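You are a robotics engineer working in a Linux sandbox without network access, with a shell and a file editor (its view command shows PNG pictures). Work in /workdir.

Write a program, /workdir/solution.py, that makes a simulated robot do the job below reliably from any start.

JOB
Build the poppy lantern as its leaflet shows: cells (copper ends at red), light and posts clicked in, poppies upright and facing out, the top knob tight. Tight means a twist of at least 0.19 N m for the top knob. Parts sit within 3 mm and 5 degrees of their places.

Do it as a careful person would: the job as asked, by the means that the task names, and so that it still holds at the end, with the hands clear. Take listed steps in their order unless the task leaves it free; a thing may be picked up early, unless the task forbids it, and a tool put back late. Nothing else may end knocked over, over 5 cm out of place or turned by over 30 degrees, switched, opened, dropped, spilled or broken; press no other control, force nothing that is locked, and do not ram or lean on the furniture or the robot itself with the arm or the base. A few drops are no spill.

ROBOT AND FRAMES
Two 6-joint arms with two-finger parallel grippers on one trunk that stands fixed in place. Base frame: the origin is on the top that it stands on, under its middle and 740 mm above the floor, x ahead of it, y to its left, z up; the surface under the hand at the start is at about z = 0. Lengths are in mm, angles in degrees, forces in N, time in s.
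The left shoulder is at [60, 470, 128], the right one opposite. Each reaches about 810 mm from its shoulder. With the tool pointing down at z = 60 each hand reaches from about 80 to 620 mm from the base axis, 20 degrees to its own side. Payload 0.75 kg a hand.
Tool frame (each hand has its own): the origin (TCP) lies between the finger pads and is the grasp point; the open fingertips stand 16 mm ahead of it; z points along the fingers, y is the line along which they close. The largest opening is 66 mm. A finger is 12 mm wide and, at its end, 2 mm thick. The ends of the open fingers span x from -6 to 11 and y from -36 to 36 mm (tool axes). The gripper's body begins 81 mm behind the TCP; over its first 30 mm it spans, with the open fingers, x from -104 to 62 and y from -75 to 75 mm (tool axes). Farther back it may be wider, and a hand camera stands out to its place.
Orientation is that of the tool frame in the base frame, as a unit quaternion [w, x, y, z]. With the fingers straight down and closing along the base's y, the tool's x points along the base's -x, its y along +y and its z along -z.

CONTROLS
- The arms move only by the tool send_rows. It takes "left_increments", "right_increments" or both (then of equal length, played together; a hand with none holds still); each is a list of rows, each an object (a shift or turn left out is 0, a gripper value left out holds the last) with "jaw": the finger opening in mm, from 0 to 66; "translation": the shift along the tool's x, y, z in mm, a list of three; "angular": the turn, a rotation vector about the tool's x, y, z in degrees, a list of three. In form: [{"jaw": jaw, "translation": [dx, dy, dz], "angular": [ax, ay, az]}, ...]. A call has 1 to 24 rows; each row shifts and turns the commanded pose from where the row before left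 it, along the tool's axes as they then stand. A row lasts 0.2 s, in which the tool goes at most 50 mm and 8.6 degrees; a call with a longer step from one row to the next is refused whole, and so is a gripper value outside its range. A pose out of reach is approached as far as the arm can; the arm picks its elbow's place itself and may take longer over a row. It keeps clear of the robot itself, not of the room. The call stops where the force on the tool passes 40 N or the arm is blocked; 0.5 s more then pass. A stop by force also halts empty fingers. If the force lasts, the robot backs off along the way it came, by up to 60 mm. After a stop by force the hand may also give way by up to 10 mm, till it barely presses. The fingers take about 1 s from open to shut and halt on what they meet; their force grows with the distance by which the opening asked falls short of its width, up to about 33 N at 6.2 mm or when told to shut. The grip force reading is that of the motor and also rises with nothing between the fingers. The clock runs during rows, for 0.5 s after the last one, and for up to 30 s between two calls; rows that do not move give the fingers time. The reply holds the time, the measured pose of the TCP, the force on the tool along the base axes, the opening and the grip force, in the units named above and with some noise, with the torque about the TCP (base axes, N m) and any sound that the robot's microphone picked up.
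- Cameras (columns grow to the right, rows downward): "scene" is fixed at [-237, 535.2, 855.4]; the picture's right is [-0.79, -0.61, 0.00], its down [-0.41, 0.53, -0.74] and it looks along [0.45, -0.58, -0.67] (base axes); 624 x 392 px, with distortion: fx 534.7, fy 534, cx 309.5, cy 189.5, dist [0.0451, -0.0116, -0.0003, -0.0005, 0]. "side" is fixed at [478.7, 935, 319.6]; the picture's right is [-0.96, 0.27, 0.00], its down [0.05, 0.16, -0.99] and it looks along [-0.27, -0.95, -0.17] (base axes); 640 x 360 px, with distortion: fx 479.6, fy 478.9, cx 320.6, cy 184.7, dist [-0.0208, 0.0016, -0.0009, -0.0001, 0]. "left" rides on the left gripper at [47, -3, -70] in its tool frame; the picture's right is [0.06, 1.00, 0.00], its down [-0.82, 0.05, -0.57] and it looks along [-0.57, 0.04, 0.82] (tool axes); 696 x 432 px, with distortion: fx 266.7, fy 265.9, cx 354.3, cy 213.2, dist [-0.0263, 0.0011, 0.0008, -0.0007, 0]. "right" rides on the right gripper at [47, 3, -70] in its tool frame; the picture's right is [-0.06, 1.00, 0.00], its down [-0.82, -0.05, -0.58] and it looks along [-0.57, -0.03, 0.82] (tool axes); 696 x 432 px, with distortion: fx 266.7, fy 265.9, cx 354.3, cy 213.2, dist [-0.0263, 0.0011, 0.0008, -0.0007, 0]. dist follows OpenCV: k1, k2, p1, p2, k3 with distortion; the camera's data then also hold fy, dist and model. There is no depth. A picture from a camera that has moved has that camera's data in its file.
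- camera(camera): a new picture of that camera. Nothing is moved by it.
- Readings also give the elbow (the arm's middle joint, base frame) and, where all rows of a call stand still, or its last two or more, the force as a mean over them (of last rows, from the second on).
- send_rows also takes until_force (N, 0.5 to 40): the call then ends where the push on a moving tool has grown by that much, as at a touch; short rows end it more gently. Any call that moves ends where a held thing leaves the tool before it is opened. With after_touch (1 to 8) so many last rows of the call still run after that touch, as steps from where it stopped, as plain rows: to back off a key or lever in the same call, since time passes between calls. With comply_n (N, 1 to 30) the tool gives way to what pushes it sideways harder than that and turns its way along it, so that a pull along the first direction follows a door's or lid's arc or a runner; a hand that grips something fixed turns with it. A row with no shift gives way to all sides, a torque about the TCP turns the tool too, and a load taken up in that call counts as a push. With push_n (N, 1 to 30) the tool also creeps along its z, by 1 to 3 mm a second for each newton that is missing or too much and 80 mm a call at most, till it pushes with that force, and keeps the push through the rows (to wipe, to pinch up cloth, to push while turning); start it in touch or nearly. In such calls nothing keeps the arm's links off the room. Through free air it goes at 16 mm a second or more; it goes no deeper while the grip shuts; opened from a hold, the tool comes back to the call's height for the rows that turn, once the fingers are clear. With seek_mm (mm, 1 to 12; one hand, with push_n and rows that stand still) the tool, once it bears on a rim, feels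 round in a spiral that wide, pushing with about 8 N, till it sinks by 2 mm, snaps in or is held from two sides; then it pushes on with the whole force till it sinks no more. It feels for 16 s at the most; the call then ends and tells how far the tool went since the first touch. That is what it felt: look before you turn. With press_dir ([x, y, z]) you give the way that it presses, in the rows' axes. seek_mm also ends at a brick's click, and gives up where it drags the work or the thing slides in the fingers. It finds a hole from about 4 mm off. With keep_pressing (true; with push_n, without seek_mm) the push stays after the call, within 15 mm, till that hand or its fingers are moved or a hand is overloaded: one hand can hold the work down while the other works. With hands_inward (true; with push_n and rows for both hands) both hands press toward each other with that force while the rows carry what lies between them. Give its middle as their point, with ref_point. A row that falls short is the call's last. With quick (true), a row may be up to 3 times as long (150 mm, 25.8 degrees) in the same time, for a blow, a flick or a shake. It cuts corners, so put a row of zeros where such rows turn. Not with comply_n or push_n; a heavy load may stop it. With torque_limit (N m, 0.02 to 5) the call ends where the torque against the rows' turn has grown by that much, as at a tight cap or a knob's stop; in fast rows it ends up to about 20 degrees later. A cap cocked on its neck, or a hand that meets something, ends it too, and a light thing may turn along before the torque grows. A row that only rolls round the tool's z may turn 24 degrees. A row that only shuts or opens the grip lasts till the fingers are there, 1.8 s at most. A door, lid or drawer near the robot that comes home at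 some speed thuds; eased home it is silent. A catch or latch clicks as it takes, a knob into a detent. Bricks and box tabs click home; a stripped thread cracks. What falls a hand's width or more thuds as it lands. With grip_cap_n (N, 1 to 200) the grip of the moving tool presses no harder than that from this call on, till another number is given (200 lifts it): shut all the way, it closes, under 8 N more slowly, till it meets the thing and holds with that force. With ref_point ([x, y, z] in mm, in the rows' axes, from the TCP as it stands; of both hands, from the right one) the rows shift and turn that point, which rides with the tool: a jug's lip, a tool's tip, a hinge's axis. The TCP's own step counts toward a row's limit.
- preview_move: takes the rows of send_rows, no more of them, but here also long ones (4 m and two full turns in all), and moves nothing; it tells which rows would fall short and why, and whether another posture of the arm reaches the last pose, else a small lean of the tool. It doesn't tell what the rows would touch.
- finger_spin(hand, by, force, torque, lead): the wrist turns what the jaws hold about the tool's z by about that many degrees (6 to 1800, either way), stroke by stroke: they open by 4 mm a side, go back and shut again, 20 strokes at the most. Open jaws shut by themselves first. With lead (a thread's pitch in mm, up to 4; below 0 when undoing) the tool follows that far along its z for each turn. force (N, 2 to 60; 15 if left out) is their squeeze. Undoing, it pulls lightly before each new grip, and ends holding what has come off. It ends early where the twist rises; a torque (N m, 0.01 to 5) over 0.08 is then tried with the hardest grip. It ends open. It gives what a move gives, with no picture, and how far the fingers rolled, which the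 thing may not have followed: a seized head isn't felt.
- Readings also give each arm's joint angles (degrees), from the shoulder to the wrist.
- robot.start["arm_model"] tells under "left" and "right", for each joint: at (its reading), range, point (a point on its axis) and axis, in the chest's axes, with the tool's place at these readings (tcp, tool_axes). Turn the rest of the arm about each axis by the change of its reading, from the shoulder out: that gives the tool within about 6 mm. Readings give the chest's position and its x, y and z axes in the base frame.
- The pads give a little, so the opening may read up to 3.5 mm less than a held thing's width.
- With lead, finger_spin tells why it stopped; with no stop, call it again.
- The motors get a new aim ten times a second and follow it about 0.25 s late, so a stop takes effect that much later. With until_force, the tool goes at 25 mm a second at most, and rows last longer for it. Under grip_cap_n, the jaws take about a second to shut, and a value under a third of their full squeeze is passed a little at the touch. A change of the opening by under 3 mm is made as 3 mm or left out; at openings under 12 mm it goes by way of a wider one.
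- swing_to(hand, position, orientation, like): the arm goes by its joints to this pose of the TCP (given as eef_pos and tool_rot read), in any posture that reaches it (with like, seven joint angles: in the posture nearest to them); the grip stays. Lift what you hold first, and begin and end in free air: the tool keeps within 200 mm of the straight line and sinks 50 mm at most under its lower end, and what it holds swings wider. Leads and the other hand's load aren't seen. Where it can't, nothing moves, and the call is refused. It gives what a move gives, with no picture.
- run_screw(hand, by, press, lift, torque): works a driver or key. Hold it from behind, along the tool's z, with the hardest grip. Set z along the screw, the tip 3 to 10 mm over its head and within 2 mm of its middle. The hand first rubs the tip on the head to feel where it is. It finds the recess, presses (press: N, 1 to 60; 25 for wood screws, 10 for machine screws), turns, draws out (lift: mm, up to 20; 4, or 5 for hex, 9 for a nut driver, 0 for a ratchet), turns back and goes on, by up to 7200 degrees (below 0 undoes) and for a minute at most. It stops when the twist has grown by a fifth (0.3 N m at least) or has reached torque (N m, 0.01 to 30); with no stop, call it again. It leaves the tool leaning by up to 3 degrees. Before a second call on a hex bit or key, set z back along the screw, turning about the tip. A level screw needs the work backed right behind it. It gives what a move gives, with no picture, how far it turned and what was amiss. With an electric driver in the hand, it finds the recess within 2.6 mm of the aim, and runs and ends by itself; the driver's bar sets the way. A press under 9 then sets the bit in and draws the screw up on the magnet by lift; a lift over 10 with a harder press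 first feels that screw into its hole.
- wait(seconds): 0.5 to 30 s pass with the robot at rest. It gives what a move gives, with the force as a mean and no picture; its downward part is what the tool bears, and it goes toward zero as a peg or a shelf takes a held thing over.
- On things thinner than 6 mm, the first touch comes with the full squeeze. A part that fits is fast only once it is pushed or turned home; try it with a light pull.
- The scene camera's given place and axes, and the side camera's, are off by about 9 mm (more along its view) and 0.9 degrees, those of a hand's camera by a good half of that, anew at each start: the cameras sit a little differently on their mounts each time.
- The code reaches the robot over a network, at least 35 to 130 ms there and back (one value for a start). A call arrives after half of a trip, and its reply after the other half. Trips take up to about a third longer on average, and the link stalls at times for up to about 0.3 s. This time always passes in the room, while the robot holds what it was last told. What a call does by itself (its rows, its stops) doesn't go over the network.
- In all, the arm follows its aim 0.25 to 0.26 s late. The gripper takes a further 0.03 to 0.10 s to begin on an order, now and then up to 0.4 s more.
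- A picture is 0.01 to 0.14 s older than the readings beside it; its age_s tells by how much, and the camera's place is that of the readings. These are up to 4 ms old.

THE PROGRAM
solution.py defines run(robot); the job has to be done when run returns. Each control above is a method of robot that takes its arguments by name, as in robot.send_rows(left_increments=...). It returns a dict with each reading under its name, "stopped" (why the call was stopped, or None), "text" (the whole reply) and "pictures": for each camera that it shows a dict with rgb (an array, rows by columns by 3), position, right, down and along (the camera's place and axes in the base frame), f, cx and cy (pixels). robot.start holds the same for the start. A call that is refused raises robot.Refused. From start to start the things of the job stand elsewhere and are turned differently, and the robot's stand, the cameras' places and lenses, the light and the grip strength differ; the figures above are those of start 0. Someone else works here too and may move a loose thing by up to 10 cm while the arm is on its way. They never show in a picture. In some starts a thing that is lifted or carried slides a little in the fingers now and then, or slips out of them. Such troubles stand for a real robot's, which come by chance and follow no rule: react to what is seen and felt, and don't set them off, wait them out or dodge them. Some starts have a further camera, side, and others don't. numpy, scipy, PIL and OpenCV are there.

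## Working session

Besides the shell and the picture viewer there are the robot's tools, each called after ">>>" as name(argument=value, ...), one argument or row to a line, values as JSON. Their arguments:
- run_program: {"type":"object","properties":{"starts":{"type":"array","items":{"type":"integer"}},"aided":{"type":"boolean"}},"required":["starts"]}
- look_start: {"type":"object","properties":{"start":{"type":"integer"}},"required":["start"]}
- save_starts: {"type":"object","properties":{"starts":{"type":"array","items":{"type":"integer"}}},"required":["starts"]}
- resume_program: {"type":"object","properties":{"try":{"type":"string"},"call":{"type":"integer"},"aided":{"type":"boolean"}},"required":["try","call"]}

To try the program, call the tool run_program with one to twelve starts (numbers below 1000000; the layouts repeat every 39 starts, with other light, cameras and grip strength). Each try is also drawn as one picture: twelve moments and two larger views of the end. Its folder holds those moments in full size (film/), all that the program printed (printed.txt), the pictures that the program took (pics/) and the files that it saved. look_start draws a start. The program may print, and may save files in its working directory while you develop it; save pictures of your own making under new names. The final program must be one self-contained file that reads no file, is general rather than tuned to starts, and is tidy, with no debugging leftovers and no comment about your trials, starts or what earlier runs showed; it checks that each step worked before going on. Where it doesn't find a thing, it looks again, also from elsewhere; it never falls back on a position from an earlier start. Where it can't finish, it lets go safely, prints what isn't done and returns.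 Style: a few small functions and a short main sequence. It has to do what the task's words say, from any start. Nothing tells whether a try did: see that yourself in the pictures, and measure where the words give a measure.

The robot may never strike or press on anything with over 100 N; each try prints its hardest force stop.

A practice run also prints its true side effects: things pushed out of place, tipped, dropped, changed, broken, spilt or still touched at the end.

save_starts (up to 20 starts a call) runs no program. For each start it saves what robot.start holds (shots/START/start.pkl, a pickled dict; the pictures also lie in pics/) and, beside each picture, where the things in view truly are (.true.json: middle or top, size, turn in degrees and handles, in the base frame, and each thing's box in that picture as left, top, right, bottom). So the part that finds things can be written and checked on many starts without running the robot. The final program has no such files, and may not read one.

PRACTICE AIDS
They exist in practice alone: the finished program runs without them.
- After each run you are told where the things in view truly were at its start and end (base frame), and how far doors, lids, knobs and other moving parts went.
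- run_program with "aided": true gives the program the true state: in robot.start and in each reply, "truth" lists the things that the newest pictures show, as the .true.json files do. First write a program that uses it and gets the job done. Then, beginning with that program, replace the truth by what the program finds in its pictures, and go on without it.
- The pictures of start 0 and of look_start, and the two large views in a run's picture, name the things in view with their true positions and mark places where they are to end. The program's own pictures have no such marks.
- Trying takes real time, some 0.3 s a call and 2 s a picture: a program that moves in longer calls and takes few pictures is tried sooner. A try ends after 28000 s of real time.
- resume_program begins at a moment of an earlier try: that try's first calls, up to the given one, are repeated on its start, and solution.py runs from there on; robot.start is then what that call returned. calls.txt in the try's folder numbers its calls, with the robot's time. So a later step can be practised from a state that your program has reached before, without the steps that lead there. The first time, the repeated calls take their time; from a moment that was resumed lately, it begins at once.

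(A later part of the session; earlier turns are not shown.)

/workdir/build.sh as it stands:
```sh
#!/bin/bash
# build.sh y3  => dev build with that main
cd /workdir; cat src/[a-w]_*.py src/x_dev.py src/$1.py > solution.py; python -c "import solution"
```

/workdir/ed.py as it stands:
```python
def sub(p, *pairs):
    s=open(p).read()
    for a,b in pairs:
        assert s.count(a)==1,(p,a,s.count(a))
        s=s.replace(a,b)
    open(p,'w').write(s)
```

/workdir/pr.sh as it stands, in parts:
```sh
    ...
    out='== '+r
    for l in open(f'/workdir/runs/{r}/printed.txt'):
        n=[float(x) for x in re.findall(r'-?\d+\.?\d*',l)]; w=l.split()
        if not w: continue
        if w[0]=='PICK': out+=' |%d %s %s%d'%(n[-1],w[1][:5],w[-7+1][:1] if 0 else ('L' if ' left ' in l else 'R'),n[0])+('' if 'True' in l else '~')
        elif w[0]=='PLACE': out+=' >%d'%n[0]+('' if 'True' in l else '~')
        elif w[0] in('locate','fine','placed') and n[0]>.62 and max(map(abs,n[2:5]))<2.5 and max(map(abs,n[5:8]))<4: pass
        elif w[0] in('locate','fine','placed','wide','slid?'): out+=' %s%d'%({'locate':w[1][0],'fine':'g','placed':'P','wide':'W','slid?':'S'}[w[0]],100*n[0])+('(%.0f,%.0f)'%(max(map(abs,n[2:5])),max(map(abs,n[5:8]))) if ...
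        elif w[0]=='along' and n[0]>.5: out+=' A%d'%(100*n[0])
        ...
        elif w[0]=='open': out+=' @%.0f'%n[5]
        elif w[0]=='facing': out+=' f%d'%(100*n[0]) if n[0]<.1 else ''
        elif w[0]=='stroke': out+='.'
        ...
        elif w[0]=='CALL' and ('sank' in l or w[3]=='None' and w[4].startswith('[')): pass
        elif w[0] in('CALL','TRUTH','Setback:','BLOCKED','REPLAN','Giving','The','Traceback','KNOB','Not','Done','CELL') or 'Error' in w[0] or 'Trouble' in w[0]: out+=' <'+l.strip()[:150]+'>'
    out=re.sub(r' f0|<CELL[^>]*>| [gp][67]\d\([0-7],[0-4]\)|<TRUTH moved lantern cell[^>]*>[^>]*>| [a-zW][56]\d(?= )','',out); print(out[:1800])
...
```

```bash
cd /workdir; grep -v '^ *$' runs/052_start136/printed.txt | sed -n '/EXPERIMENT/,$p' | cut -c1-170
```

```text
EXPERIMENT [-0.78 -0.04 -0.6 -0.07 0.22 0.22]
up [1.94 0.58 0.02] [1.2 -0.38 17.78] F [-7.7 18.4 -9.7] w 24.6 33.2
aside [1.43 0.46 2.83] [4.98 -2.54 9.43] F [4.8 -9.6 -0.5] w 24.6 32.8
 z 21 [1.25 0.48 -0.08] [1.58 -0.97 8.62] F [8.4 -21.4 7.1] w 24.6 32.6
 z 18 [1.02 0.36 -0.08] [1.58 -0.97 8.51] F [9. -19.6 9.2] w 24.6 32.8
 z 15 [0.63 0.22 0.01] [1.58 -0.98 8.48] F [4. -8.4 5.2] w 24.6 33.1
 z 12 [0.4 0.1 0.02] [1.68 -1.18 8.46] F [7.7 -16. 10.4] w 24.6 33.0
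 z 9 [0.02 -0.04 0.02] [1.78 -1.29 8.43] F [6.4 -13.9 12. ] w 24.6 32.8
 roof 0.74 162.65 [0.31 4.17 7.25 -0.03 0.24 3.06] 64.69
RESEAT
 settle [-3.21 -0.39 -6.71] [-0.17 0.34 0.64 -0.33 -0.33 0.2 ]
 settle [-1.81 -1.04 1.14] [-0.03 -0.14 0.04 -0.4 -0.1 0.14]
 settle [-1.32 -0.33 -2.93] [-0.1 0.15 0.28 -0.09 -0.19 0.01]
 settle [-0.77 -0.43 0.75] [-0. -0.05 -0.05 -0.19 0.02 -0. ]
 settle [-0.75 -0.21 -1.33] [-0.17 0.25 -0.2 0.19 0.21 -0.08]
 settle [-0.24 0.16 -0.13] [-0.01 0.31 -0.53 -0.01 0.52 0.06]
 z 10 [-0.18 -0.19 0.01] [0.8 0.17 10.43] F [1.3 -3.4 4.9] w 24.6 33.3
 z 7 [-0.26 -0.27 0.11] [1.59 -0.12 8.42] F [0.7 -2. 3.8] w 24.6 33.1
 z 4 [-0.11 -0.09 -0. ] [0.68 -0.4 4.53] F [2.3 -3.4 4. ] w 24.6 32.7
 z 1 [0.05 -0.07 -0. ] [0.67 -0.38 0.84] F [0.8 -3.8 4.5] w 24.6 33.3
 z -2 [-0.28 -0.11 0.08] [0.66 -0.48 -0.78] F [4.1 -11.1 11.4] w 24.6 32.5
 roof 0.74 159.07 [-0.08 0.84 -0.72 -0.06 0.15 -0.04] 64.62
 open [-0.06 -0.41 0.03] [1.86 -0.17 -1.57] F [2. -4.3 4.3] w 34.4 0.0
PICK tighten right lean 0 True call 77
 locate base 0.74 142.52 [0.46 0.53 -0.03 -0.14 0.33 0.32]
 locate knob 0.7 48.6 [0.28 0.71 -2.61 0.02 -0.06 0.61]
 settle [0.52 0.48 0.08] [-0.09 0.31 -0.52 0.15 0.34 -0.19]
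 locate knob 0.63 88.95 [0. -0.13 0.47 0.01 0.01 0.89]
 settle [-0.26 0.23 -0.05] [-0. 0.03 -0.04 0.09 0.02 0.09]
 shut [-0.1 0.27 -0.11] [-0.47 0.17 -0.77] F [-4.4 -11. -0.3] w 24.6 32.5
 stroke [268.47 -29.25 181.45] 21.8 -0.6
 stroke [268.47 -28.84 181.34] 22.1 0.3
 stroke [268.37 -28.94 182.25] 22.7 0.4
 stroke [269.28 -29.23 182.65] 23.3 0.8
 stroke [268.87 -28.84 182.25] 23.5 -1.1
 stroke [268.47 -28.93 183.35] 24.4 -0.1
 stroke [269.27 -28.83 182.55] 24.4 -0.1
 stroke [268.97 -28.93 182.75] 24.4 -0.1
 roll -1.47 0.75 0.11 24.4 -0.3
 roll 19.27 2.01 0.28 24.4 5.1
 roll 23.06 2.23 0.33 24.4 3.7
 roll 26.77 2.51 0.38 24.4 1.8
 open [-0.57 0.24 -23.83] [-0.78 0.55 -4.67] F [-2.6 -4.6 -1.8] w 65.9 0.0
 locate base 0.74 142.85 [-0.69 -0.73 0.01 0.06 0.06 -1.06]
 locate knob 0.63 35.63 [0.08 0.03 -5.46 -0.02 0.05 28.89]
KNOB [0.37 0.62 -7.6 -0.01 0. 30.38]
TOP 0.59 183.25 0.73 722.23 [-0.73 -0.29 -0.96 0.02 0.29 -0.67]
Done: the lantern is built.
```

```bash
cd /workdir; python - <<'P'
from ed import sub
sub('pr.sh', ("        if not w: continue\n", "        if not w: continue\n        if w[0]=='slid?': n=n[1:]\n        if w[0]=='TOP': out+=' TOP%d/%d(%.1f,%.1f)'%(100*n[0],100*n[2],sum(x*x for x in n[4:7])**.5,sum(x*x for x in n[7:10])**.5); continue\n        if w[0] in('locate','fine','placed','wide','slid?','watched') and len(n)<8: continue\n"), ("'BLOCKED',", "'BLOCKED','RESEAT',"))
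P
./build.sh y4; ./pr.sh 050_start121 | cut -c1-600
```

```text
Traceback (most recent call last):
  File "<stdin>", line 23, in <module>
IndexError: list index out of range
```

>>> run_program(
  starts=[156,157,158,159,171,172,173,176],
  aided=true,
)

```text
start 156: the program ran to its end; ended at 1813 s after 988 calls; force stops 0; side effects: none; picture: runs/053_start156/film.png
truly, at the start (base frame, mm): lantern base middle [229.0, -102.0, 21.0], turned -97.0 degrees; poppy pane middle [135.0, 119.0, 52.0], turned -124.0 degrees; poppy pane middle [165.0, 98.0, 52.0], turned -124.0 degrees; poppy pane middle [199.0, 75.0, 52.0], turned -124.0 degrees; poppy pane middle [229.0, 55.0, 52.0], turned -124.0 degrees; top frame middle [373.0, -337.0, 24.0], turned -166.0 degrees; lantern roof middle [395.0, -104.0, 19.0], turned -91.0 degrees; lantern cell middle [90.0, -111.0, 7.0], turned 85.0 degrees; lantern cell middle [129.0, -312.0, 13.0], turned 145.0 degrees; light stick middle [408.0, -213.0, 10.0], turned -140.0 degrees; grooved post middle [238.0, -260.0, 65.0], turned -90.0 degrees; grooved post middle [238.0, -299.0, 65.0], turned -90.0 degrees; grooved post middle [237.0, -338.0, 65.0], turned -90.0 degrees; grooved post middle [237.0, -377.0, 65.0], turned -90.0 degrees; top knob middle [374.0, 97.0, 15.0], turned 141.0 degrees; spacer sleeve middle [360.0, 456.0, 26.0], turned 90.0 degrees
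truly, at the end (base frame, mm): lantern base middle [228.0, -96.0, 21.0], turned -99.0 degrees; poppy pane middle [274.0, -103.0, 74.0], turned 81.0 degrees; poppy pane middle [183.0, -89.0, 74.0], turned -99.0 degrees; poppy pane middle [221.0, -141.0, 74.0], turned -9.0 degrees; poppy pane middle [236.0, -50.0, 74.0], turned 171.0 degrees; top frame middle [228.0, -96.0, 146.0], turned -100.0 degrees; lantern roof middle [228.0, -96.0, 145.0], turned -101.0 degrees; lantern cell middle [254.0, -100.0, 37.0], turned -100.0 degrees; lantern cell middle [203.0, -92.0, 38.0], turned -99.0 degrees; grooved post middle [266.0, -149.0, 73.0], turned -99.0 degrees; grooved post middle [281.0, -58.0, 73.0], turned -99.0 degrees; grooved post middle [176.0, -134.0, 73.0], turned -99.0 degrees; grooved post middle [190.0, -43.0, 73.0], turned -99.0 degrees; top knob middle [228.0, -96.0, 178.0], turned 109.0 degrees; motor driver middle [276.0, 415.0, 22.0], turned -90.0 degrees; motor driver middle [276.0, 375.0, 22.0], turned -90.0 degrees

start 157: the program ran to its end; ended at 1429 s after 757 calls; force stops 0; side effects: none; picture: runs/053_start157/film.png
truly, at the start (base frame, mm): lantern base middle [248.0, -205.0, 21.0], turned -88.0 degrees; poppy pane middle [157.0, -9.0, 52.0], turned -87.0 degrees; poppy pane middle [193.0, -7.0, 52.0], turned -87.0 degrees; poppy pane middle [234.0, -5.0, 52.0], turned -87.0 degrees; poppy pane middle [269.0, -3.0, 52.0], turned -87.0 degrees; top frame middle [396.0, -416.0, 24.0], turned -80.0 degrees; lantern roof middle [396.0, -212.0, 19.0], turned -97.0 degrees; lantern cell middle [40.0, -177.0, 7.0], turned 107.0 degrees; lantern cell middle [238.0, -348.0, 17.0], turned -87.0 degrees; light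 stick middle [137.0, -132.0, 10.0], turned 48.0 degrees; grooved post middle [285.0, -323.0, 65.0], turned -87.0 degrees; grooved post middle [287.0, -362.0, 65.0], turned -87.0 degrees; grooved post middle [288.0, -401.0, 65.0], turned -87.0 degrees; grooved post middle [290.0, -440.0, 65.0], turned -87.0 degrees; top knob middle [386.0, -13.0, 15.0], turned -117.0 degrees; fan guard middle [390.0, 450.0, 5.0], turned -90.0 degrees
truly, at the end (base frame, mm): lantern base middle [247.0, -204.0, 21.0], turned -88.0 degrees; poppy pane middle [249.0, -249.0, 74.0], turned 2.0 degrees; poppy pane middle [201.0, -205.0, 74.0], turned -88.0 degrees; poppy pane middle [246.0, -157.0, 74.0], turned -178.0 degrees; poppy pane middle [293.0, -202.0, 74.0], turned 92.0 degrees; top frame middle [247.0, -203.0, 146.0], turned 1.0 degrees; lantern roof middle [247.0, -203.0, 145.0], turned -89.0 degrees; lantern cell middle [273.0, -203.0, 37.0], turned -88.0 degrees; lantern cell middle [221.0, -205.0, 38.0], turned -88.0 degrees; light stick middle [247.0, -204.0, 53.0], turned -180.0 degrees; grooved post middle [292.0, -156.0, 73.0], turned 2.0 degrees; grooved post middle [203.0, -251.0, 73.0], turned -89.0 degrees; grooved post middle [295.0, -248.0, 73.0], turned -88.0 degrees; grooved post middle [200.0, -159.0, 73.0], turned 2.0 degrees; top knob middle [247.0, -203.0, 178.0], turned -105.0 degrees; spacer sleeve middle [360.0, 356.0, 26.0], turned 90.0 degrees

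start 158: the program ran to its end; ended at 1652 s after 864 calls; force stops 0; side effects: none; picture: runs/053_start158/film.png
truly, at the start (base frame, mm): lantern base middle [299.0, -68.0, 21.0], turned -94.0 degrees; poppy pane middle [195.0, 87.0, 52.0], turned -82.0 degrees; poppy pane middle [231.0, 92.0, 52.0], turned -82.0 degrees; poppy pane middle [271.0, 98.0, 52.0], turned -82.0 degrees; poppy pane middle [307.0, 103.0, 52.0], turned -82.0 degrees; top frame middle [443.0, -260.0, 24.0], turned -94.0 degrees; lantern roof middle [448.0, -99.0, 19.0], turned -89.0 degrees; lantern cell middle [184.0, -43.0, 7.0], turned 64.0 degrees; lantern cell middle [293.0, -247.0, 17.0], turned -87.0 degrees; light stick middle [330.0, -421.0, 10.0], turned 43.0 degrees; grooved post middle [339.0, -221.0, 65.0], turned -87.0 degrees; grooved post middle [342.0, -260.0, 65.0], turned -87.0 degrees; grooved post middle [344.0, -299.0, 65.0], turned -87.0 degrees; grooved post middle [346.0, -338.0, 65.0], turned -87.0 degrees; top knob middle [397.0, 76.0, 15.0], turned -146.0 degrees; spacer sleeve middle [410.0, 456.0, 26.0], turned 90.0 degrees
truly, at the end (base frame, mm): lantern base middle [299.0, -68.0, 21.0], turned -95.0 degrees; poppy pane middle [345.0, -72.0, 74.0], turned 85.0 degrees; poppy pane middle [303.0, -22.0, 74.0], turned 175.0 degrees; poppy pane middle [296.0, -113.0, 74.0], turned -5.0 degrees; poppy pane middle [254.0, -65.0, 74.0], turned -95.0 degrees; top frame middle [299.0, -68.0, 146.0], turned -95.0 degrees; lantern roof middle [299.0, -67.0, 145.0], turned -95.0 degrees; lantern cell middle [325.0, -70.0, 37.0], turned -95.0 degrees; lantern cell middle [274.0, -66.0, 37.0], turned -95.0 degrees; light stick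 middle [299.0, -68.0, 52.0], turned 174.0 degrees; grooved post middle [341.0, -118.0, 73.0], turned -5.0 degrees; grooved post middle [349.0, -26.0, 73.0], turned -95.0 degrees; grooved post middle [250.0, -110.0, 73.0], turned -5.0 degrees; grooved post middle [257.0, -18.0, 73.0], turned -94.0 degrees; top knob middle [299.0, -68.0, 178.0], turned -156.0 degrees; motor driver middle [326.0, 375.0, 22.0], turned -90.0 degrees

start 159: the program ran to its end; ended at 1581 s after 820 calls; force stops 0; side effects: none; picture: runs/053_start159/film.png
truly, at the start (base frame, mm): lantern base middle [190.0, -141.0, 21.0], turned 101.0 degrees; poppy pane middle [216.0, 53.0, 52.0], turned -106.0 degrees; poppy pane middle [251.0, 44.0, 52.0], turned -106.0 degrees; poppy pane middle [290.0, 33.0, 52.0], turned -106.0 degrees; poppy pane middle [325.0, 23.0, 52.0], turned -106.0 degrees; top frame middle [391.0, -300.0, 24.0], turned -86.0 degrees; lantern roof middle [346.0, -133.0, 19.0], turned -86.0 degrees; lantern cell middle [58.0, -264.0, 7.0], turned -33.0 degrees; lantern cell middle [243.0, -282.0, 17.0], turned -93.0 degrees; light stick middle [433.0, -436.0, 10.0], turned 36.0 degrees; grooved post middle [292.0, -261.0, 65.0], turned -93.0 degrees; grooved post middle [290.0, -300.0, 65.0], turned -93.0 degrees; grooved post middle [287.0, -339.0, 65.0], turned -93.0 degrees; grooved post middle [285.0, -378.0, 65.0], turned -93.0 degrees; top knob middle [430.0, -33.0, 15.0], turned -107.0 degrees; spacer sleeve middle [360.0, 406.0, 26.0], turned 90.0 degrees
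truly, at the end (base frame, mm): lantern base middle [188.0, -139.0, 21.0], turned 100.0 degrees; poppy pane middle [180.0, -93.0, 74.0], turned -170.0 degrees; poppy pane middle [197.0, -184.0, 74.0], turned 10.0 degrees; poppy pane middle [233.0, -131.0, 74.0], turned 100.0 degrees; poppy pane middle [144.0, -147.0, 74.0], turned -80.0 degrees; top frame middle [188.0, -139.0, 146.0], turned -80.0 degrees; lantern roof middle [188.0, -140.0, 145.0], turned -81.0 degrees; lantern cell middle [163.0, -144.0, 37.0], turned 100.0 degrees; lantern cell middle [214.0, -135.0, 37.0], turned 101.0 degrees; light stick middle [188.0, -139.0, 52.0], turned -170.0 degrees; grooved post middle [242.0, -176.0, 73.0], turned -79.0 degrees; grooved post middle [225.0, -86.0, 73.0], turned -79.0 degrees; grooved post middle [151.0, -193.0, 73.0], turned -79.0 degrees; grooved post middle [135.0, -102.0, 73.0], turned 10.0 degrees; top knob middle [188.0, -139.0, 178.0], turned -98.0 degrees; spacer sleeve middle [360.0, 406.0, 26.0], turned 90.0 degrees

start 171: the program ran to its end; ended at 1518 s after 824 calls; force stops 0; side effects: none; picture: runs/053_start171/film.png
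truly, at the start (base frame, mm): lantern base middle [279.0, -141.0, 21.0], turned 19.0 degrees; poppy pane middle [272.0, 90.0, 52.0], turned -120.0 degrees; poppy pane middle [303.0, 71.0, 52.0], turned -120.0 degrees; poppy pane middle [338.0, 51.0, 52.0], turned -120.0 degrees; poppy pane middle [369.0, 32.0, 52.0], turned -120.0 degrees; top frame middle [450.0, -320.0, 24.0], turned -90.0 degrees; lantern roof middle [445.0, -165.0, 19.0], turned -90.0 degrees; lantern cell middle [130.0, -324.0, 7.0], turned 42.0 degrees; lantern cell middle [279.0, -285.0, 13.0], turned -175.0 degrees; light stick middle [99.0, -132.0, 10.0], turned -173.0 degrees; grooved post middle [351.0, -305.0, 65.0], turned -96.0 degrees; grooved post middle [347.0, -343.0, 65.0], turned -96.0 degrees; grooved post middle [343.0, -382.0, 65.0], turned -96.0 degrees; grooved post middle [340.0, -421.0, 65.0], turned -96.0 degrees; top knob middle [397.0, -45.0, 15.0], turned 94.0 degrees; panel rack middle [320.0, 61.0, 10.0], turned -120.0 degrees
truly, at the end (base frame, mm): lantern base middle [278.0, -142.0, 21.0], turned 19.0 degrees; poppy pane middle [322.0, -127.0, 74.0], turned 109.0 degrees; poppy pane middle [263.0, -98.0, 74.0], turned -161.0 degrees; poppy pane middle [235.0, -156.0, 74.0], turned -71.0 degrees; poppy pane middle [293.0, -185.0, 74.0], turned 19.0 degrees; top frame middle [278.0, -142.0, 146.0], turned -72.0 degrees; lantern roof middle [278.0, -141.0, 145.0], turned -72.0 degrees; lantern cell middle [286.0, -167.0, 37.0], turned 19.0 degrees; lantern cell middle [270.0, -117.0, 37.0], turned 19.0 degrees; light stick middle [278.0, -142.0, 52.0], turned 110.0 degrees; grooved post middle [220.0, -113.0, 73.0], turned 19.0 degrees; grooved post middle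 [307.0, -84.0, 73.0], turned -71.0 degrees; grooved post middle [249.0, -200.0, 73.0], turned -71.0 degrees; grooved post middle [336.0, -171.0, 73.0], turned -161.0 degrees; top knob middle [278.0, -142.0, 178.0], turned 47.0 degrees; motor driver middle [326.0, 365.0, 22.0], turned -90.0 degrees

start 172: the program ran to its end; ended at 1421 s after 766 calls; force stops 0; side effects: none; picture: runs/053_start172/film.png
truly, at the start (base frame, mm): lantern base middle [222.0, -64.0, 21.0], turned -84.0 degrees; poppy pane middle [194.0, 96.0, 52.0], turned -70.0 degrees; poppy pane middle [228.0, 109.0, 52.0], turned -70.0 degrees; poppy pane middle [266.0, 123.0, 52.0], turned -70.0 degrees; poppy pane middle [300.0, 135.0, 52.0], turned -70.0 degrees; top frame middle [398.0, -280.0, 24.0], turned -84.0 degrees; lantern roof middle [372.0, -133.0, 19.0], turned -87.0 degrees; lantern cell middle [19.0, -191.0, 7.0], turned 24.0 degrees; lantern cell middle [263.0, -214.0, 11.0], turned -91.0 degrees; light stick middle [302.0, -450.0, 10.0], turned -146.0 degrees; grooved post middle [293.0, -241.0, 65.0], turned -89.0 degrees; grooved post middle [293.0, -280.0, 65.0], turned -89.0 degrees; grooved post middle [294.0, -319.0, 65.0], turned -89.0 degrees; grooved post middle [294.0, -358.0, 65.0], turned -89.0 degrees; top knob middle [402.0, 65.0, 15.0], turned -132.0 degrees; spacer sleeve middle [360.0, 456.0, 26.0], turned 90.0 degrees
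truly, at the end (base frame, mm): lantern base middle [222.0, -63.0, 21.0], turned -84.0 degrees; poppy pane middle [268.0, -58.0, 74.0], turned 96.0 degrees; poppy pane middle [228.0, -109.0, 74.0], turned 6.0 degrees; poppy pane middle [177.0, -68.0, 74.0], turned -84.0 degrees; poppy pane middle [217.0, -18.0, 74.0], turned -174.0 degrees; top frame middle [222.0, -63.0, 146.0], turned -84.0 degrees; lantern roof middle [222.0, -62.0, 145.0], turned -84.0 degrees; lantern cell middle [196.0, -66.0, 37.0], turned -83.0 degrees; lantern cell middle [248.0, -60.0, 37.0], turned -84.0 degrees; light stick middle [222.0, -63.0, 52.0], turned -173.0 degrees; grooved post middle [263.0, -12.0, 73.0], turned 6.0 degrees; grooved post middle [273.0, -104.0, 73.0], turned 7.0 degrees; grooved post middle [182.0, -114.0, 73.0], turned -84.0 degrees; grooved post middle [171.0, -23.0, 73.0], turned -83.0 degrees; top knob middle [222.0, -63.0, 178.0], turned -145.0 degrees; motor driver middle [276.0, 415.0, 22.0], turned -90.0 degrees

start 173: the program ran to its end; ended at 1593 s after 836 calls; force stops 0; side effects: none; picture: runs/053_start173/film.png
truly, at the start (base frame, mm): lantern base middle [186.0, -28.0, 21.0], turned 104.0 degrees; poppy pane middle [179.0, 136.0, 52.0], turned -101.0 degrees; poppy pane middle [214.0, 129.0, 52.0], turned -101.0 degrees; poppy pane middle [254.0, 121.0, 52.0], turned -101.0 degrees; poppy pane middle [290.0, 115.0, 52.0], turned -101.0 degrees; top frame middle [357.0, -230.0, 24.0], turned -92.0 degrees; lantern roof middle [354.0, -49.0, 19.0], turned -99.0 degrees; lantern cell middle [173.0, -120.0, 7.0], turned -167.0 degrees; lantern cell middle [192.0, -234.0, 16.0], turned -91.0 degrees; light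 stick middle [25.0, -118.0, 10.0], turned -175.0 degrees; grooved post middle [241.0, -186.0, 65.0], turned -94.0 degrees; grooved post middle [238.0, -224.0, 65.0], turned -94.0 degrees; grooved post middle [236.0, -263.0, 65.0], turned -94.0 degrees; grooved post middle [233.0, -302.0, 65.0], turned -94.0 degrees; top knob middle [345.0, 192.0, 15.0], turned -144.0 degrees; panel rack middle [234.0, 125.0, 10.0], turned -101.0 degrees
truly, at the end (base frame, mm): lantern base middle [186.0, -31.0, 21.0], turned 103.0 degrees; poppy pane middle [142.0, -42.0, 74.0], turned -77.0 degrees; poppy pane middle [197.0, -76.0, 74.0], turned 13.0 degrees; poppy pane middle [175.0, 14.0, 74.0], turned -167.0 degrees; top frame middle [186.0, -31.0, 146.0], turned -77.0 degrees; lantern roof middle [186.0, -30.0, 145.0], turned -78.0 degrees; grooved post middle [220.0, 25.0, 73.0], turned -76.0 degrees; grooved post middle [241.0, -65.0, 73.0], turned -77.0 degrees; grooved post middle [152.0, -86.0, 73.0], turned -76.0 degrees; grooved post middle [130.0, 3.0, 73.0], turned -76.0 degrees; top knob middle [186.0, -31.0, 178.0], turned -136.0 degrees; spacer sleeve middle [360.0, 454.0, 26.0], turned 90.0 degrees; heat sink middle [230.0, 425.0, 19.0], turned -90.0 degrees; spacer sleeve middle [360.0, 506.0, 26.0], turned 90.0 degrees; module holder middle [230.0, 405.0, 9.0], turned -90.0 degrees; peg strip middle [360.0, 480.0, 10.0], turned -90.0 degrees

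start 176: the program ran to its end; ended at 1726 s after 970 calls; force stops 0; side effects: none; picture: runs/053_start176/film.png
truly, at the start (base frame, mm): lantern base middle [259.0, -164.0, 21.0], turned -94.0 degrees; poppy pane middle [172.0, -14.0, 52.0], turned -65.0 degrees; poppy pane middle [205.0, 1.0, 52.0], turned -65.0 degrees; poppy pane middle [242.0, 18.0, 52.0], turned -65.0 degrees; poppy pane middle [274.0, 34.0, 52.0], turned -65.0 degrees; top frame middle [514.0, -483.0, 24.0], turned -102.0 degrees; lantern roof middle [432.0, -251.0, 19.0], turned -73.0 degrees; lantern cell middle [138.0, -287.0, 7.0], turned 75.0 degrees; lantern cell middle [255.0, -383.0, 17.0], turned -83.0 degrees; light stick middle [106.0, -180.0, 10.0], turned 61.0 degrees; grooved post middle [300.0, -354.0, 65.0], turned -83.0 degrees; grooved post middle [305.0, -393.0, 65.0], turned -83.0 degrees; grooved post middle [309.0, -431.0, 65.0], turned -83.0 degrees; grooved post middle [314.0, -470.0, 65.0], turned -83.0 degrees; top knob middle [486.0, -63.0, 15.0], turned 39.0 degrees; fan guard middle [440.0, 450.0, 5.0], turned -90.0 degrees
truly, at the end (base frame, mm): lantern base middle [258.0, -164.0, 21.0], turned -93.0 degrees; poppy pane middle [261.0, -117.0, 74.0], turned 177.0 degrees; poppy pane middle [213.0, -161.0, 74.0], turned -93.0 degrees; poppy pane middle [256.0, -209.0, 74.0], turned -3.0 degrees; poppy pane middle [305.0, -166.0, 74.0], turned 87.0 degrees; top frame middle [258.0, -164.0, 146.0], turned -4.0 degrees; lantern roof middle [258.0, -163.0, 145.0], turned -4.0 degrees; lantern cell middle [284.0, -165.0, 37.0], turned -93.0 degrees; lantern cell middle [232.0, -163.0, 37.0], turned -93.0 degrees; light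 stick middle [258.0, -164.0, 52.0], turned 178.0 degrees; grooved post middle [302.0, -212.0, 73.0], turned -3.0 degrees; grooved post middle [307.0, -121.0, 73.0], turned -93.0 degrees; grooved post middle [215.0, -116.0, 73.0], turned -3.0 degrees; grooved post middle [210.0, -207.0, 73.0], turned -3.0 degrees; top knob middle [258.0, -164.0, 178.0], turned 23.0 degrees; motor driver middle [326.0, 315.0, 22.0], turned -90.0 degrees
```

```bash
cd /workdir; ls runs/053_start156 | head -20; grep -n "^ seek\|^ open\|^ roll" runs/050_start121/printed.txt | head -5; python - <<'P'
from ed import sub
sub('pr.sh', ("        elif w[0]=='facing'", "        elif w[0]=='facing'"), ("    for l in open(f'/workdir/runs/{r}/printed.txt'):\n", "    for l in open(f'/workdir/runs/{r}/printed.txt'):\n        if 'preview_move None' in l: continue\n"))
P
./pr.sh 053_start156 053_start157 053_start158 053_start159 053_start171 053_start172 053_start173 053_start176
```

```text
calls.txt
film
film.png
pics
printed.txt
rec.pkl
solution.py
states.pkl
80: open [-0.74 0.07 -0.5 ] [2.42 -3.49 -0.07] F [-0.3 1.2 0.1] w 24.8 0.0
112: open [-0.01 -0.09 -0.19] [-0.41 0.34 -2.68] F [-0.5 -1.8 3.6] w 24.8 0.0
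154: open [0.03 0.13 0.09] [-0.01 0.23 -3.36] F [0.5 4.8 -3.4] w 29.6 0.2
186: open [0.18 0.03 0.07] [-0.79 1.09 -4.4 ] F [-0.4 -0.9 2.9] w 27.2 0.0
212: seek [0.96 -0.85 0.03] [0.22 0. 1.62] F [-0.2 0.2 1.6] w 15.3 29.1 True
== 053_start156 |68 cell R0 >6 f8 <BLOCKED> >5 f8 <BLOCKED> >5 <BLOCKED> >0~ @-2 |164 cell L0 >9 b71(3,2) * @-2 |202 cell R13 >12 * @-0 |236 light R2~ >1~ @-2 |261 light R46 W70(2,20) g72(1,10) >45 g64(2,19) <REPLAN> >45 * seek-1 @-1 |298 post R0 >0 * seek-2 @-1 |329 post R0 A52 >0 * seek-1 @-1 |358 post R0 >0 * seek-3 @-3 |388 post R0 >0 * @0 |417 pane R3 >0 @-0 P100(5,3) |463 pane R2 >0 @0 |508 pane R3 >0 @-2 |558 pane R14 r67(4,0) >13 <BLOCKED> >13 <BLOCKED> >13 <BLOCKED> >13 @2 |665 pane R14 p60(1,6) W54(3,1) >13 @-2 |713 top R0 >0 w67(0.5) @-2 |748 roof R0 >0 w76(0.2) @-1 |785 knob R29 k71(3,2) >30 @-3 |830 tight R0........ M0.31 M0.38 @-5 k65(3,30) <KNOB [-0.04 0.2 -5.22 0.02 0.02 30.23]> TOP68/71(0.8,1.5)  
== 053_start157 |68 cell R22 >6 * @0 |101 cell R0 >7 * @-2 |136 light R2~ >90 w63(1.0) seek-1 * seek-8 @-8 |168 post R0 >0 * seek-2 @-2 |199 post R0 s71(3,1) >0 * @-4 |236 post R0 >0 * seek-4 @-4 |267 post R0 <TRUTH moved parts stand [242. -383. 10.] -> [234. -385. 10.] tilt 0 call 279> >0 * seek-2 @-2 |299 pane R3 r57(4,0) W57(4,0) >0 @-1 |344 pane R3 r65(4,0) >0 @-1 |393 pane R2 <TRUTH moved panel rack [213. -6. 10.] -> [207. -12. 10.] tilt 0 call 407> >0 @-1 |438 pane R1 r73(3,1) >0 S72(6,0) @0 |487 top R0 >0 g69(1,5) w64(0.5) @-2 |520 roof R0 >0 w76(0.1) @-2 |559 knob R0 k72(3,1) >1 @-3 |602 tight R0........ M0.35 M0.39 @-3 k71(6,29) <KNOB [0.66 0.87 -6.88 -0.02 0.01 29.06]> TOP55/71(1.2,0.9)  
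== 053_start158 |69 cell R21 >6 * @-0 |106 cell R0 >6 * @-2 |152 light R1 >89 w65(0.6) * @-4 |199 post R0 >1 * seek-4 @-5 |238 post R1 >0 * seek-1 @-0 |277 post R0 s79(3,0) >0 * @-4 |316 post R0 <TRUTH moved parts stand [298. -282. 10.] -> [289. -285. 10.] tilt 0 call 328> >0 * @-2 |346 pane R2 >0 @-2 |402 pane R14 r68(4,1) >14 @1 |450 pane R14 >14 @0 |504 pane L15 r70(3,1) W49(3,5) >14 @-2 |559 top R0 >0 w68(1.4) @0 |601 roof R0 >0 w76(1.2) @-2 |646 knob L30 k70(3,2) >31 @-5 |707 tight R0 k72(3,0)........ M0.34 M0.38 @-6 k67(3,26) <KNOB [1.13 -0.16 -5.36 0.07 0.05 27.46]> TOP68/73(1.2,0.7)  
== 053_start159 |69 cell R0 c46 W77(4,1) >9 * @-1 |103 cell R22 >5 * @-1 |144 light R32 >59 seek-0 seek-1 <BLOCKED> >59 b73(3,1) S65(5,4) * seek-1 @-1 |201 post R0 >0 * seek-3 @-3 |236 post R0 >0 * seek0 @0 |267 post R0 s78(3,0) >0 * @-0 |299 post R0 <TRUTH moved parts stand [244. -317. 10.] -> [234. -322. 10.] tilt 0 call 312> s79(3,0) >0 * @1 |332 pane R3 >1 @-1 |381 pane R2 >0 @-2 P100(3,1) |427 pane R2 W61(4,1) >0 <BLOCKED> >1 @2 |505 pane R14 <TRUTH moved panel rack [271. 38. 10.] -> [266. 31. 10.] tilt 0 call 521> >15 @-2 P100(3,2) |551 top R0 >0 w66(0.6) @-1 |585 roof R0 >0 w74(0.8) seek-0 @-1 |616 knob R0 k66(2,4) >0 @-5 |660 tight R0........ M0.35 M0.47 @-3 k69(6,27) <KNOB [1.08 -1.02 -7.2 -0.07 -0.03 27.53]> TOP61/73(0.4,1.9)  
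== 053_start171 |67 cell R0 >7 * @-2 |102 cell R21 >7 * @-2 |141 light R46 g72(1,6) >45 g62(0,7) <REPLAN> >45 * seek-1 @-1 |183 post R0 >1 * seek-3 @-3 |212 post R0 >0 * @-1 |249 post R0 >0 * @-3 |280 post R0 >0 * seek-1 @-1 |311 pane R15 >16 @0 P100(3,2) |359 pane R14 >15 <BLOCKED> >14 @1 |426 pane R14 r68(3,1) >15 @0 |470 pane R14 >16 @1 |518 top R0 >0 w71(1.3) @0 |547 roof R0 >0 w77(1.6) @-1 |586 knob R0 k15(0,7) W15(0,9) W15(0,8) <Setback: the knob is not where it was.> |631 knob R15 >12 @-2 |670 tight R0 b75(3,0)........ M0.32 M0.38 @-3 k73(6,30) <KNOB [-0.46 -1.2 -6.73 0.01 0. 29.88]> TOP68/74(1.4,0.8)  
== 053_start172 |67 cell R0 >6 * @-1 |105 cell R9 >6 * @-3 |138 light R32 >60 * seek-1 @-1 |169 post R0 >0 * seek-1 @-1 |196 post R0 >0 * @-3 |227 post R0 >0 seek12 seek10 <BLOCKED> >0 * seek-1 @-1 |275 post R1 >0 * @0 |309 pane R3 r69(4,0) >2 @-2 |356 pane R15 <TRUTH moved poppy pane [266. 123. 52.] -> [283. 128. 52.] tilt 6 call 371> <TRUTH moved panel rack [247. 116. 10.] -> [236. 111. 10.] tilt 0 call 371> r62(4,0) W70(7,1) >12 @-1 |401 pane L14 r69(3,0) p67(3,6) r74(3,0) >15 @-2 |453 pane L15 p65(2,7) >14 @-1 |500 top R0 >0 w69(1.7) @-5 |533 roof R0 >0 w77(0.7) @-1 |571 knob L15 >13 @-1 |612 tight R0........ M0.38 @-4 k68(4,30) <KNOB [0.42 -0.54 -5.36 0.05 0.03 30.75]> TOP65/75(1.9,0.8)  
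== 053_start173 |69 cell R23 >21 * @-2 |109 cell R17 W77(1,5) >8 * @-3 |145 light R53 l56(3,3) W76(5,6) g71(1,7) >45 g68(1,8) <REPLAN> >44 seek4 seek2 <BLOCKED> >45 g66(3,5) * @1 |204 post R15 W63(3,1) >15 * @-1 |242 post R1 >0 * seek-1 @-1 |273 post R0 >0 seek10 seek7 <BLOCKED> >0 S70(5,3) * seek-0 @-2 |321 post R0 >0 * @-2 |355 pane L15 r71(3,1) >15 @-1 |408 pane R30 r70(3,1) r63(4,1) >29 @-1 |455 pane L3 >0 @-1 |507 pane L15 >16 @-2 |559 top R0 >0 w73(0.7) @-4 |595 roof R0 >0 w76(0.8) @-2 |632 knob L15 >13 @-5 |682 tight R0........ M0.38 @-6 k73(6,32) <KNOB [0.26 -0.13 -6.96 0.02 0. 32.54]> TOP66/75(1.2,1.5)  
== 053_start176 |67 cell R0 >7 * @-2 |102 cell R27 >22 * @-2 |135 light R2 >90 w70(1.2) * @-1 |167 post R0 >0 * seek-1 @-1 |199 post R0 >0 * @-3 |231 post R0 >0 * seek-3 @-3 |261 post R0 >0 * @-2 |293 pane R4 >0 @0 P100(4,3) |339 pane R3 >0 @-1 |383 pane R3 >0 @-1 |429 pane R0 >0 @-0 |476 pane R3 S63(5,1) >0 @-1 P100(5,3) |524 pane R3 >0 @-1 P100(5,3) |567 pane R3 >0 @-1 P100(5,3) |612 pane R15 >14 @-2 P100(5,3) |654 pane R15 >14 @-1 |703 top R0 >0 w71(0.7) @-4 |736 roof R0 >0 w77(1.0) @-2 |775 knob R14 k72(2,4) >13 @-2 |816 tight R0........ M0.41 @-4 k70(6,29) <KNOB [0.49 0.42 -7.16 -0.02 -0. 28.08]> TOP57/68(2.2,1.4)   
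```

```bash
cd /workdir; grep -h "placed" runs/053_start*/printed.txt | awk '{print}' | cut -c1-100 | head -70; sed -n '/call 476/,/call 612/p' runs/053_start176/printed.txt | grep -v "settle\| z " | cut -c1-150
```

```text
 placed 1 1 [-4.58 0.26 0.41 0.02 2.77 -0.15]
 placed 1 1 [0.3 -0.09 0.52 0.03 0.03 -0.14]
 placed 1 1 [-0.28 -0.08 0.2 0.01 -0.05 -0.16]
 placed 1 1 [1.19 -0.41 -0.21 -0.26 -0.17 -0.14]
 placed 1 1 [0.97 0.26 0.03 0.05 -0.19 -0.1 ]
 placed 1 1 [-0.28 -0.09 0.49 0.15 0.09 -0.33]
 placed 1 1 [-0.62 -0.36 -0.44 -0.08 -0.01 -0.78]
 placed 1 1 [-0.27 -0.01 0.18 0.07 0.09 -0.09]
 placed 1 1 [1.22 -0.56 -0.02 -0.06 0.03 -0.33]
 placed 1 1 [-2.13 -0.12 0.2 -0.11 1.11 -0.12]
 placed 1 1 [0.57 0.3 0.21 -0.01 -0.19 -0.07]
 placed 1 1 [-0.58 0.28 0.54 -0.06 0.15 -0.11]
 placed 1 1 [0. -0.84 -0.48 0.11 0.12 0.33]
 placed 1 1 [-0.08 -0.06 0.38 0.05 -0.22 0.03]
 placed 1 1 [0.05 -0.21 0.09 0.05 -0.16 0.05]
 placed 1 1 [2.43 -0.55 0.15 -0.02 -1.37 0.07]
 placed 1 1 [0.09 0.23 0.84 -0.09 -0.42 0.06]
 placed 1 1 [-0.56 -0.73 -0.09 -0.02 0.2 0.09]
 placed 1 1 [-0.5 -0.83 -0.89 -0.49 0.55 0.62]
 placed 1 1 [-0.13 0.23 -0.07 -0.13 0.24 -0.1 ]
 placed 1 1 [-2.64 0.11 -0.02 0.03 1.27 -0.1 ]
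 placed 1 1 [-0.6 -0.22 0.14 0.18 -0.08 -0.15]
 placed 1 1 [-2.94 -0.37 -0.16 -0.02 1.58 -0.08]
 placed 1 1 [0.31 0.52 0.72 -0.31 -0.09 -0.06]
 placed 1 1 [-1.38 0.78 -0.22 0.16 -0.05 0. ]
 placed 1 1 [2.52 -0.27 0.24 0.08 -2. -0.09]
 placed 1 1 [-1.55 0.59 0.22 -0.25 0.78 -0.21]
 placed 1 1 [1.2 0.25 0.62 -0.11 -0.08 -0.09]
 placed 1 1 [0.43 -0.35 0.41 0.23 -0.38 -0.2 ]
 placed 1 1 [0.47 1.11 0.67 0.09 -0.12 -0.28]
 placed 1 1 [0.13 1.23 -0.06 0.26 -0.29 -0.4 ]
 placed 1 1 [-1.46 0.42 -0.08 -0.12 0.67 0.11]
 placed 1 1 [1.53 0.22 -0.11 0.04 -0.37 0.06]
 placed 1 1 [-0.14 -0.28 0.02 -0.06 0.11 -0.06]
 placed 1 1 [0.09 -0.02 0.09 -0.05 -0.18 -0.12]
 placed 1 1 [0.18 0.7 0.59 0.01 -0.06 0.26]
 placed 1 1 [0.26 0.45 -0.65 -0.07 0. -0.37]
 placed 1 1 [0.71 0.74 -0.13 0.05 -0.24 0.08]
 placed 1 1 [0.85 -0.26 0.26 0.02 -0.44 -0.23]
 placed 1 1 [0.26 -0.28 0.27 0.08 -0.18 -0. ]
 placed 1 1 [0.48 -0.23 0.4 -0.14 -0.18 0.09]
 placed 1 1 [0.38 -0.01 0.56 -0.16 -0.12 -0.08]
 placed 1 1 [0.19 -0.86 -0.05 -0.02 -0.02 -0.83]
 placed 1 1 [-4.34 0.12 0.2 0.04 2.83 -0.01]
 placed 1 1 [0.14 -0.12 0.38 -0.05 0.22 -0.08]
 placed 1 1 [0.41 -0.1 -0.04 -0.07 -0.24 0.02]
 placed 1 1 [1.16 0.33 0.03 -0.09 -1.06 0.06]
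 placed 1 1 [5.23 0.2 0.15 0.03 -2.79 -0.08]
 placed 1 1 [5.2 -0.05 0.13 0.08 -2.93 -0.09]
 placed 1 1 [5.1 0.28 0.2 0.1 -2.98 -0.08]
 placed 1 1 [5.09 -0.14 0.24 0.06 -3.06 -0.03]
 placed 1 1 [0.61 0.15 0.08 0.04 -0.03 -0.07]
 placed 1 1 [-0.27 -0.27 0.53 -0.11 0.05 -0.16]
 placed 1 1 [-0.11 0.33 0. -0.22 0.12 -0.32]
PICK pane right lean 3.01 True call 476
 locate rack 0.72 928.41 [-0.44 -0.23 -0.4 -0.23 0.31 -0.04]
 locate pane 0.67 110.02 [-5.9 0. 0.5 0.12 0.96 0.23]
 facing 0.0
 locate pane 0.65 260.6 [-0.32 0.02 0.22 0.19 -0. 0.02]
 down [0.37 -0.06 0.14] [0.12 1.55 1.6 ] F [1.4 2.5 4.1] w 17.0 0.0
 shut [0.14 0.22 0.15] [-2.08 1.25 0.1 ] F [-3.9 -7. 2.9] w 2.2 33.4
 right [-0. 0.42 0.16] [-1.52 2.61 0.08] F [5.8 13.4 10.4] w 2.2 33.0
 up [-0.57 0.37 0.15] [-2.63 0.79 -6.52] F [-5.7 -14.5 -5.2] w 1.9 32.8
 grip 0.59 143.77 [0.24 -0.62 1.5 0.24 -0.13 -0.25]
 slid? 0.6 0.63 154.67 [0.16 -0.95 5.4 0.53 -0.24 -0.36]
 fine 0.63 154.7 [0.17 -0.94 5.51 0.54 -0.26 -0.36]
 facing 0.0
 along 0.33 859.95
 locate rack 0.74 871.27 [1.97 0.11 0.58 0.06 -0.02 -0.02]
PLACE lean 0.85 True call 492
 locate base 0.66 965.84 [0.39 0.37 0.15 0.22 -0.06 0. ]
 anchor left 0.7 565.64 [-0.34 -0.18 -0.15 0.02 0.15 0. ]
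 anchor right 0.58 389.26 [0.36 0.23 0.06 -0.05 -0.03 -0.04]
 grip 0.74 293.21 [-0.06 0.08 -4.37 -0.44 0.16 0.03]
 fine 0.75 294.72 [-0.03 0.07 -4.46 -0.44 0.2 0. ]
 facing 0.28
 open [-0.16 0.29 -0.02] [-0.8 0.18 -0.64] F [-1.4 -2.8 2.6] w 17.0 0.0
 locate base 0.63 1014.92 [-0.07 -0.08 -0.18 0. 0.01 0.05]
 locate pane 0.75 188.06 [5.23 0.2 0.15 0.03 -2.79 -0.08]
 placed 1 1 [5.23 0.2 0.15 0.03 -2.79 -0.08]
PICK pane right lean 3.1 True call 524
 locate base 0.57 503.83 [0.31 0.18 0.16 -0.06 -0.08 -0.01]
 wide 0.57 503.84 [0.32 0.18 0.18 -0.08 -0.09 -0.01]
 locate pane 0.77 115.64 [0.71 0.03 0.02 -0.09 -0.72 0.05]
 facing 0.0
 locate pane 0.73 251.98 [1.02 0.06 -0.05 -0.09 -0.59 0.01]
 down [0.01 0.52 -0.17] [-0.11 1.03 -0.09] F [1.7 0.7 4.7] w 17.0 0.1
 shut [-0.08 0.6 -0.01] [-0.91 1.23 -0.89] F [0.8 1.8 8.1] w 2.2 33.4
 right [-0.23 0.24 0.25] [-5.76 1.75 -1.11] F [-9.1 -8.7 2.4] w 1.9 33.1
 up [-0.15 0.48 -0.28] [-2.38 0.07 -1.62] F [0.8 1.7 -5.4] w 1.9 32.8
 grip 0.73 149.38 [-0.18 -0.36 1.15 0. 0.14 -0.27]
 fine 0.73 149.23 [-0.22 -0.36 1.43 0.05 0.13 -0.29]
 facing 0.0
 along 0.2 547.15
 locate base 0.59 404.69 [-0. 0.18 0.12 0.09 -0.11 0.03]
 wide 0.58 405.19 [0.04 -0. -0.27 -0.12 -0.09 0.03]
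PLACE lean 0.66 True call 536
 locate base 0.68 1020.65 [-0.33 -0.25 -0.24 0.02 0.09 0.03]
 anchor left 0.74 630.4 [-0.35 -0.25 -0.08 -0.02 0.13 0. ]
 anchor right 0.6 386.47 [0.31 0.19 -0.12 -0.13 0.01 -0.01]
 grip 0.74 269.95 [0.24 0.22 -1.55 0.07 -0.11 -0.05]
 fine 0.74 269.94 [0.25 0.21 -1.57 0.07 -0.1 -0.08]
 facing 0.28
 open [0.04 0.08 -0.22] [0.18 -0.04 -0.82] F [0.9 0.6 4.8] w 17.0 0.2
 locate base 0.65 1107.59 [-0.01 -0.17 -0. -0.1 0.09 -0. ]
 locate pane 0.77 169.7 [5.2 -0.05 0.13 0.08 -2.93 -0.09]
 placed 1 1 [5.2 -0.05 0.13 0.08 -2.93 -0.09]
PICK pane right lean 3.18 True call 567
 locate base 0.58 503.96 [0.62 0.52 -0.08 -0.1 -0.09 -0.06]
 wide 0.57 504.04 [0.6 0.54 0.14 -0.02 -0.12 -0.06]
 locate pane 0.76 136.32 [-0.7 0.29 0.04 -0.16 0.33 0.06]
 facing 0.0
 locate pane 0.72 278.11 [0.38 0.09 0.09 -0.01 -0.36 0.03]
 down [0.07 0.26 0.07] [-0.94 0.71 1.44] F [0.6 1. 5.4] w 17.0 0.1
 shut [0.07 0.26 0.07] [-1.54 0.72 0.74] F [-0.7 -0.1 6.3] w 2.2 32.9
 right [0.02 -0.1 0.16] [-4.24 1.06 0.96] F [-6.6 -7.8 1.1] w 1.9 33.2
 up [-0.14 0.23 0.03] [-2.67 -0.01 1.44] F [-1. -0.7 -6.4] w 1.9 32.9
 grip 0.72 138.75 [-0.1 -0.02 3.04 0.31 0.05 -0.19]
 fine 0.72 141.7 [-0.15 -0.05 3.18 0.31 0.01 -0.28]
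 facing 0.0
 along 0.22 678.61
 locate base 0.62 434.96 [-0.18 -0.23 -0.06 -0.09 -0.04 0.01]
PLACE lean 0.52 True call 581
 locate base 0.67 936.69 [-0.79 -0.24 -0.08 0.2 0.09 0.06]
 anchor left 0.72 535.47 [-0.4 -0.12 -0.47 0.05 0.24 -0.02]
 anchor right 0.61 385.32 [0.39 0.11 0.1 -0.11 -0.02 -0.01]
 grip 0.75 292.51 [0.15 0.23 -3.43 -0.09 -0.01 -0.01]
 fine 0.75 290.49 [0.18 0.22 -3.46 -0.09 0.03 -0.05]
 facing 0.28
 open [0.1 0.02 -0.01] [0.01 0.93 -1.14] F [1.2 0.4 4.7] w 17.0 0.1
 locate base 0.64 1007.96 [0.28 -0.12 -0.15 -0.12 0.05 -0.01]
 locate pane 0.76 179.21 [5.1 0.28 0.2 0.1 -2.98 -0.08]
 placed 1 1 [5.1 0.28 0.2 0.1 -2.98 -0.08]
PICK pane right lean 15.34 True call 612
```

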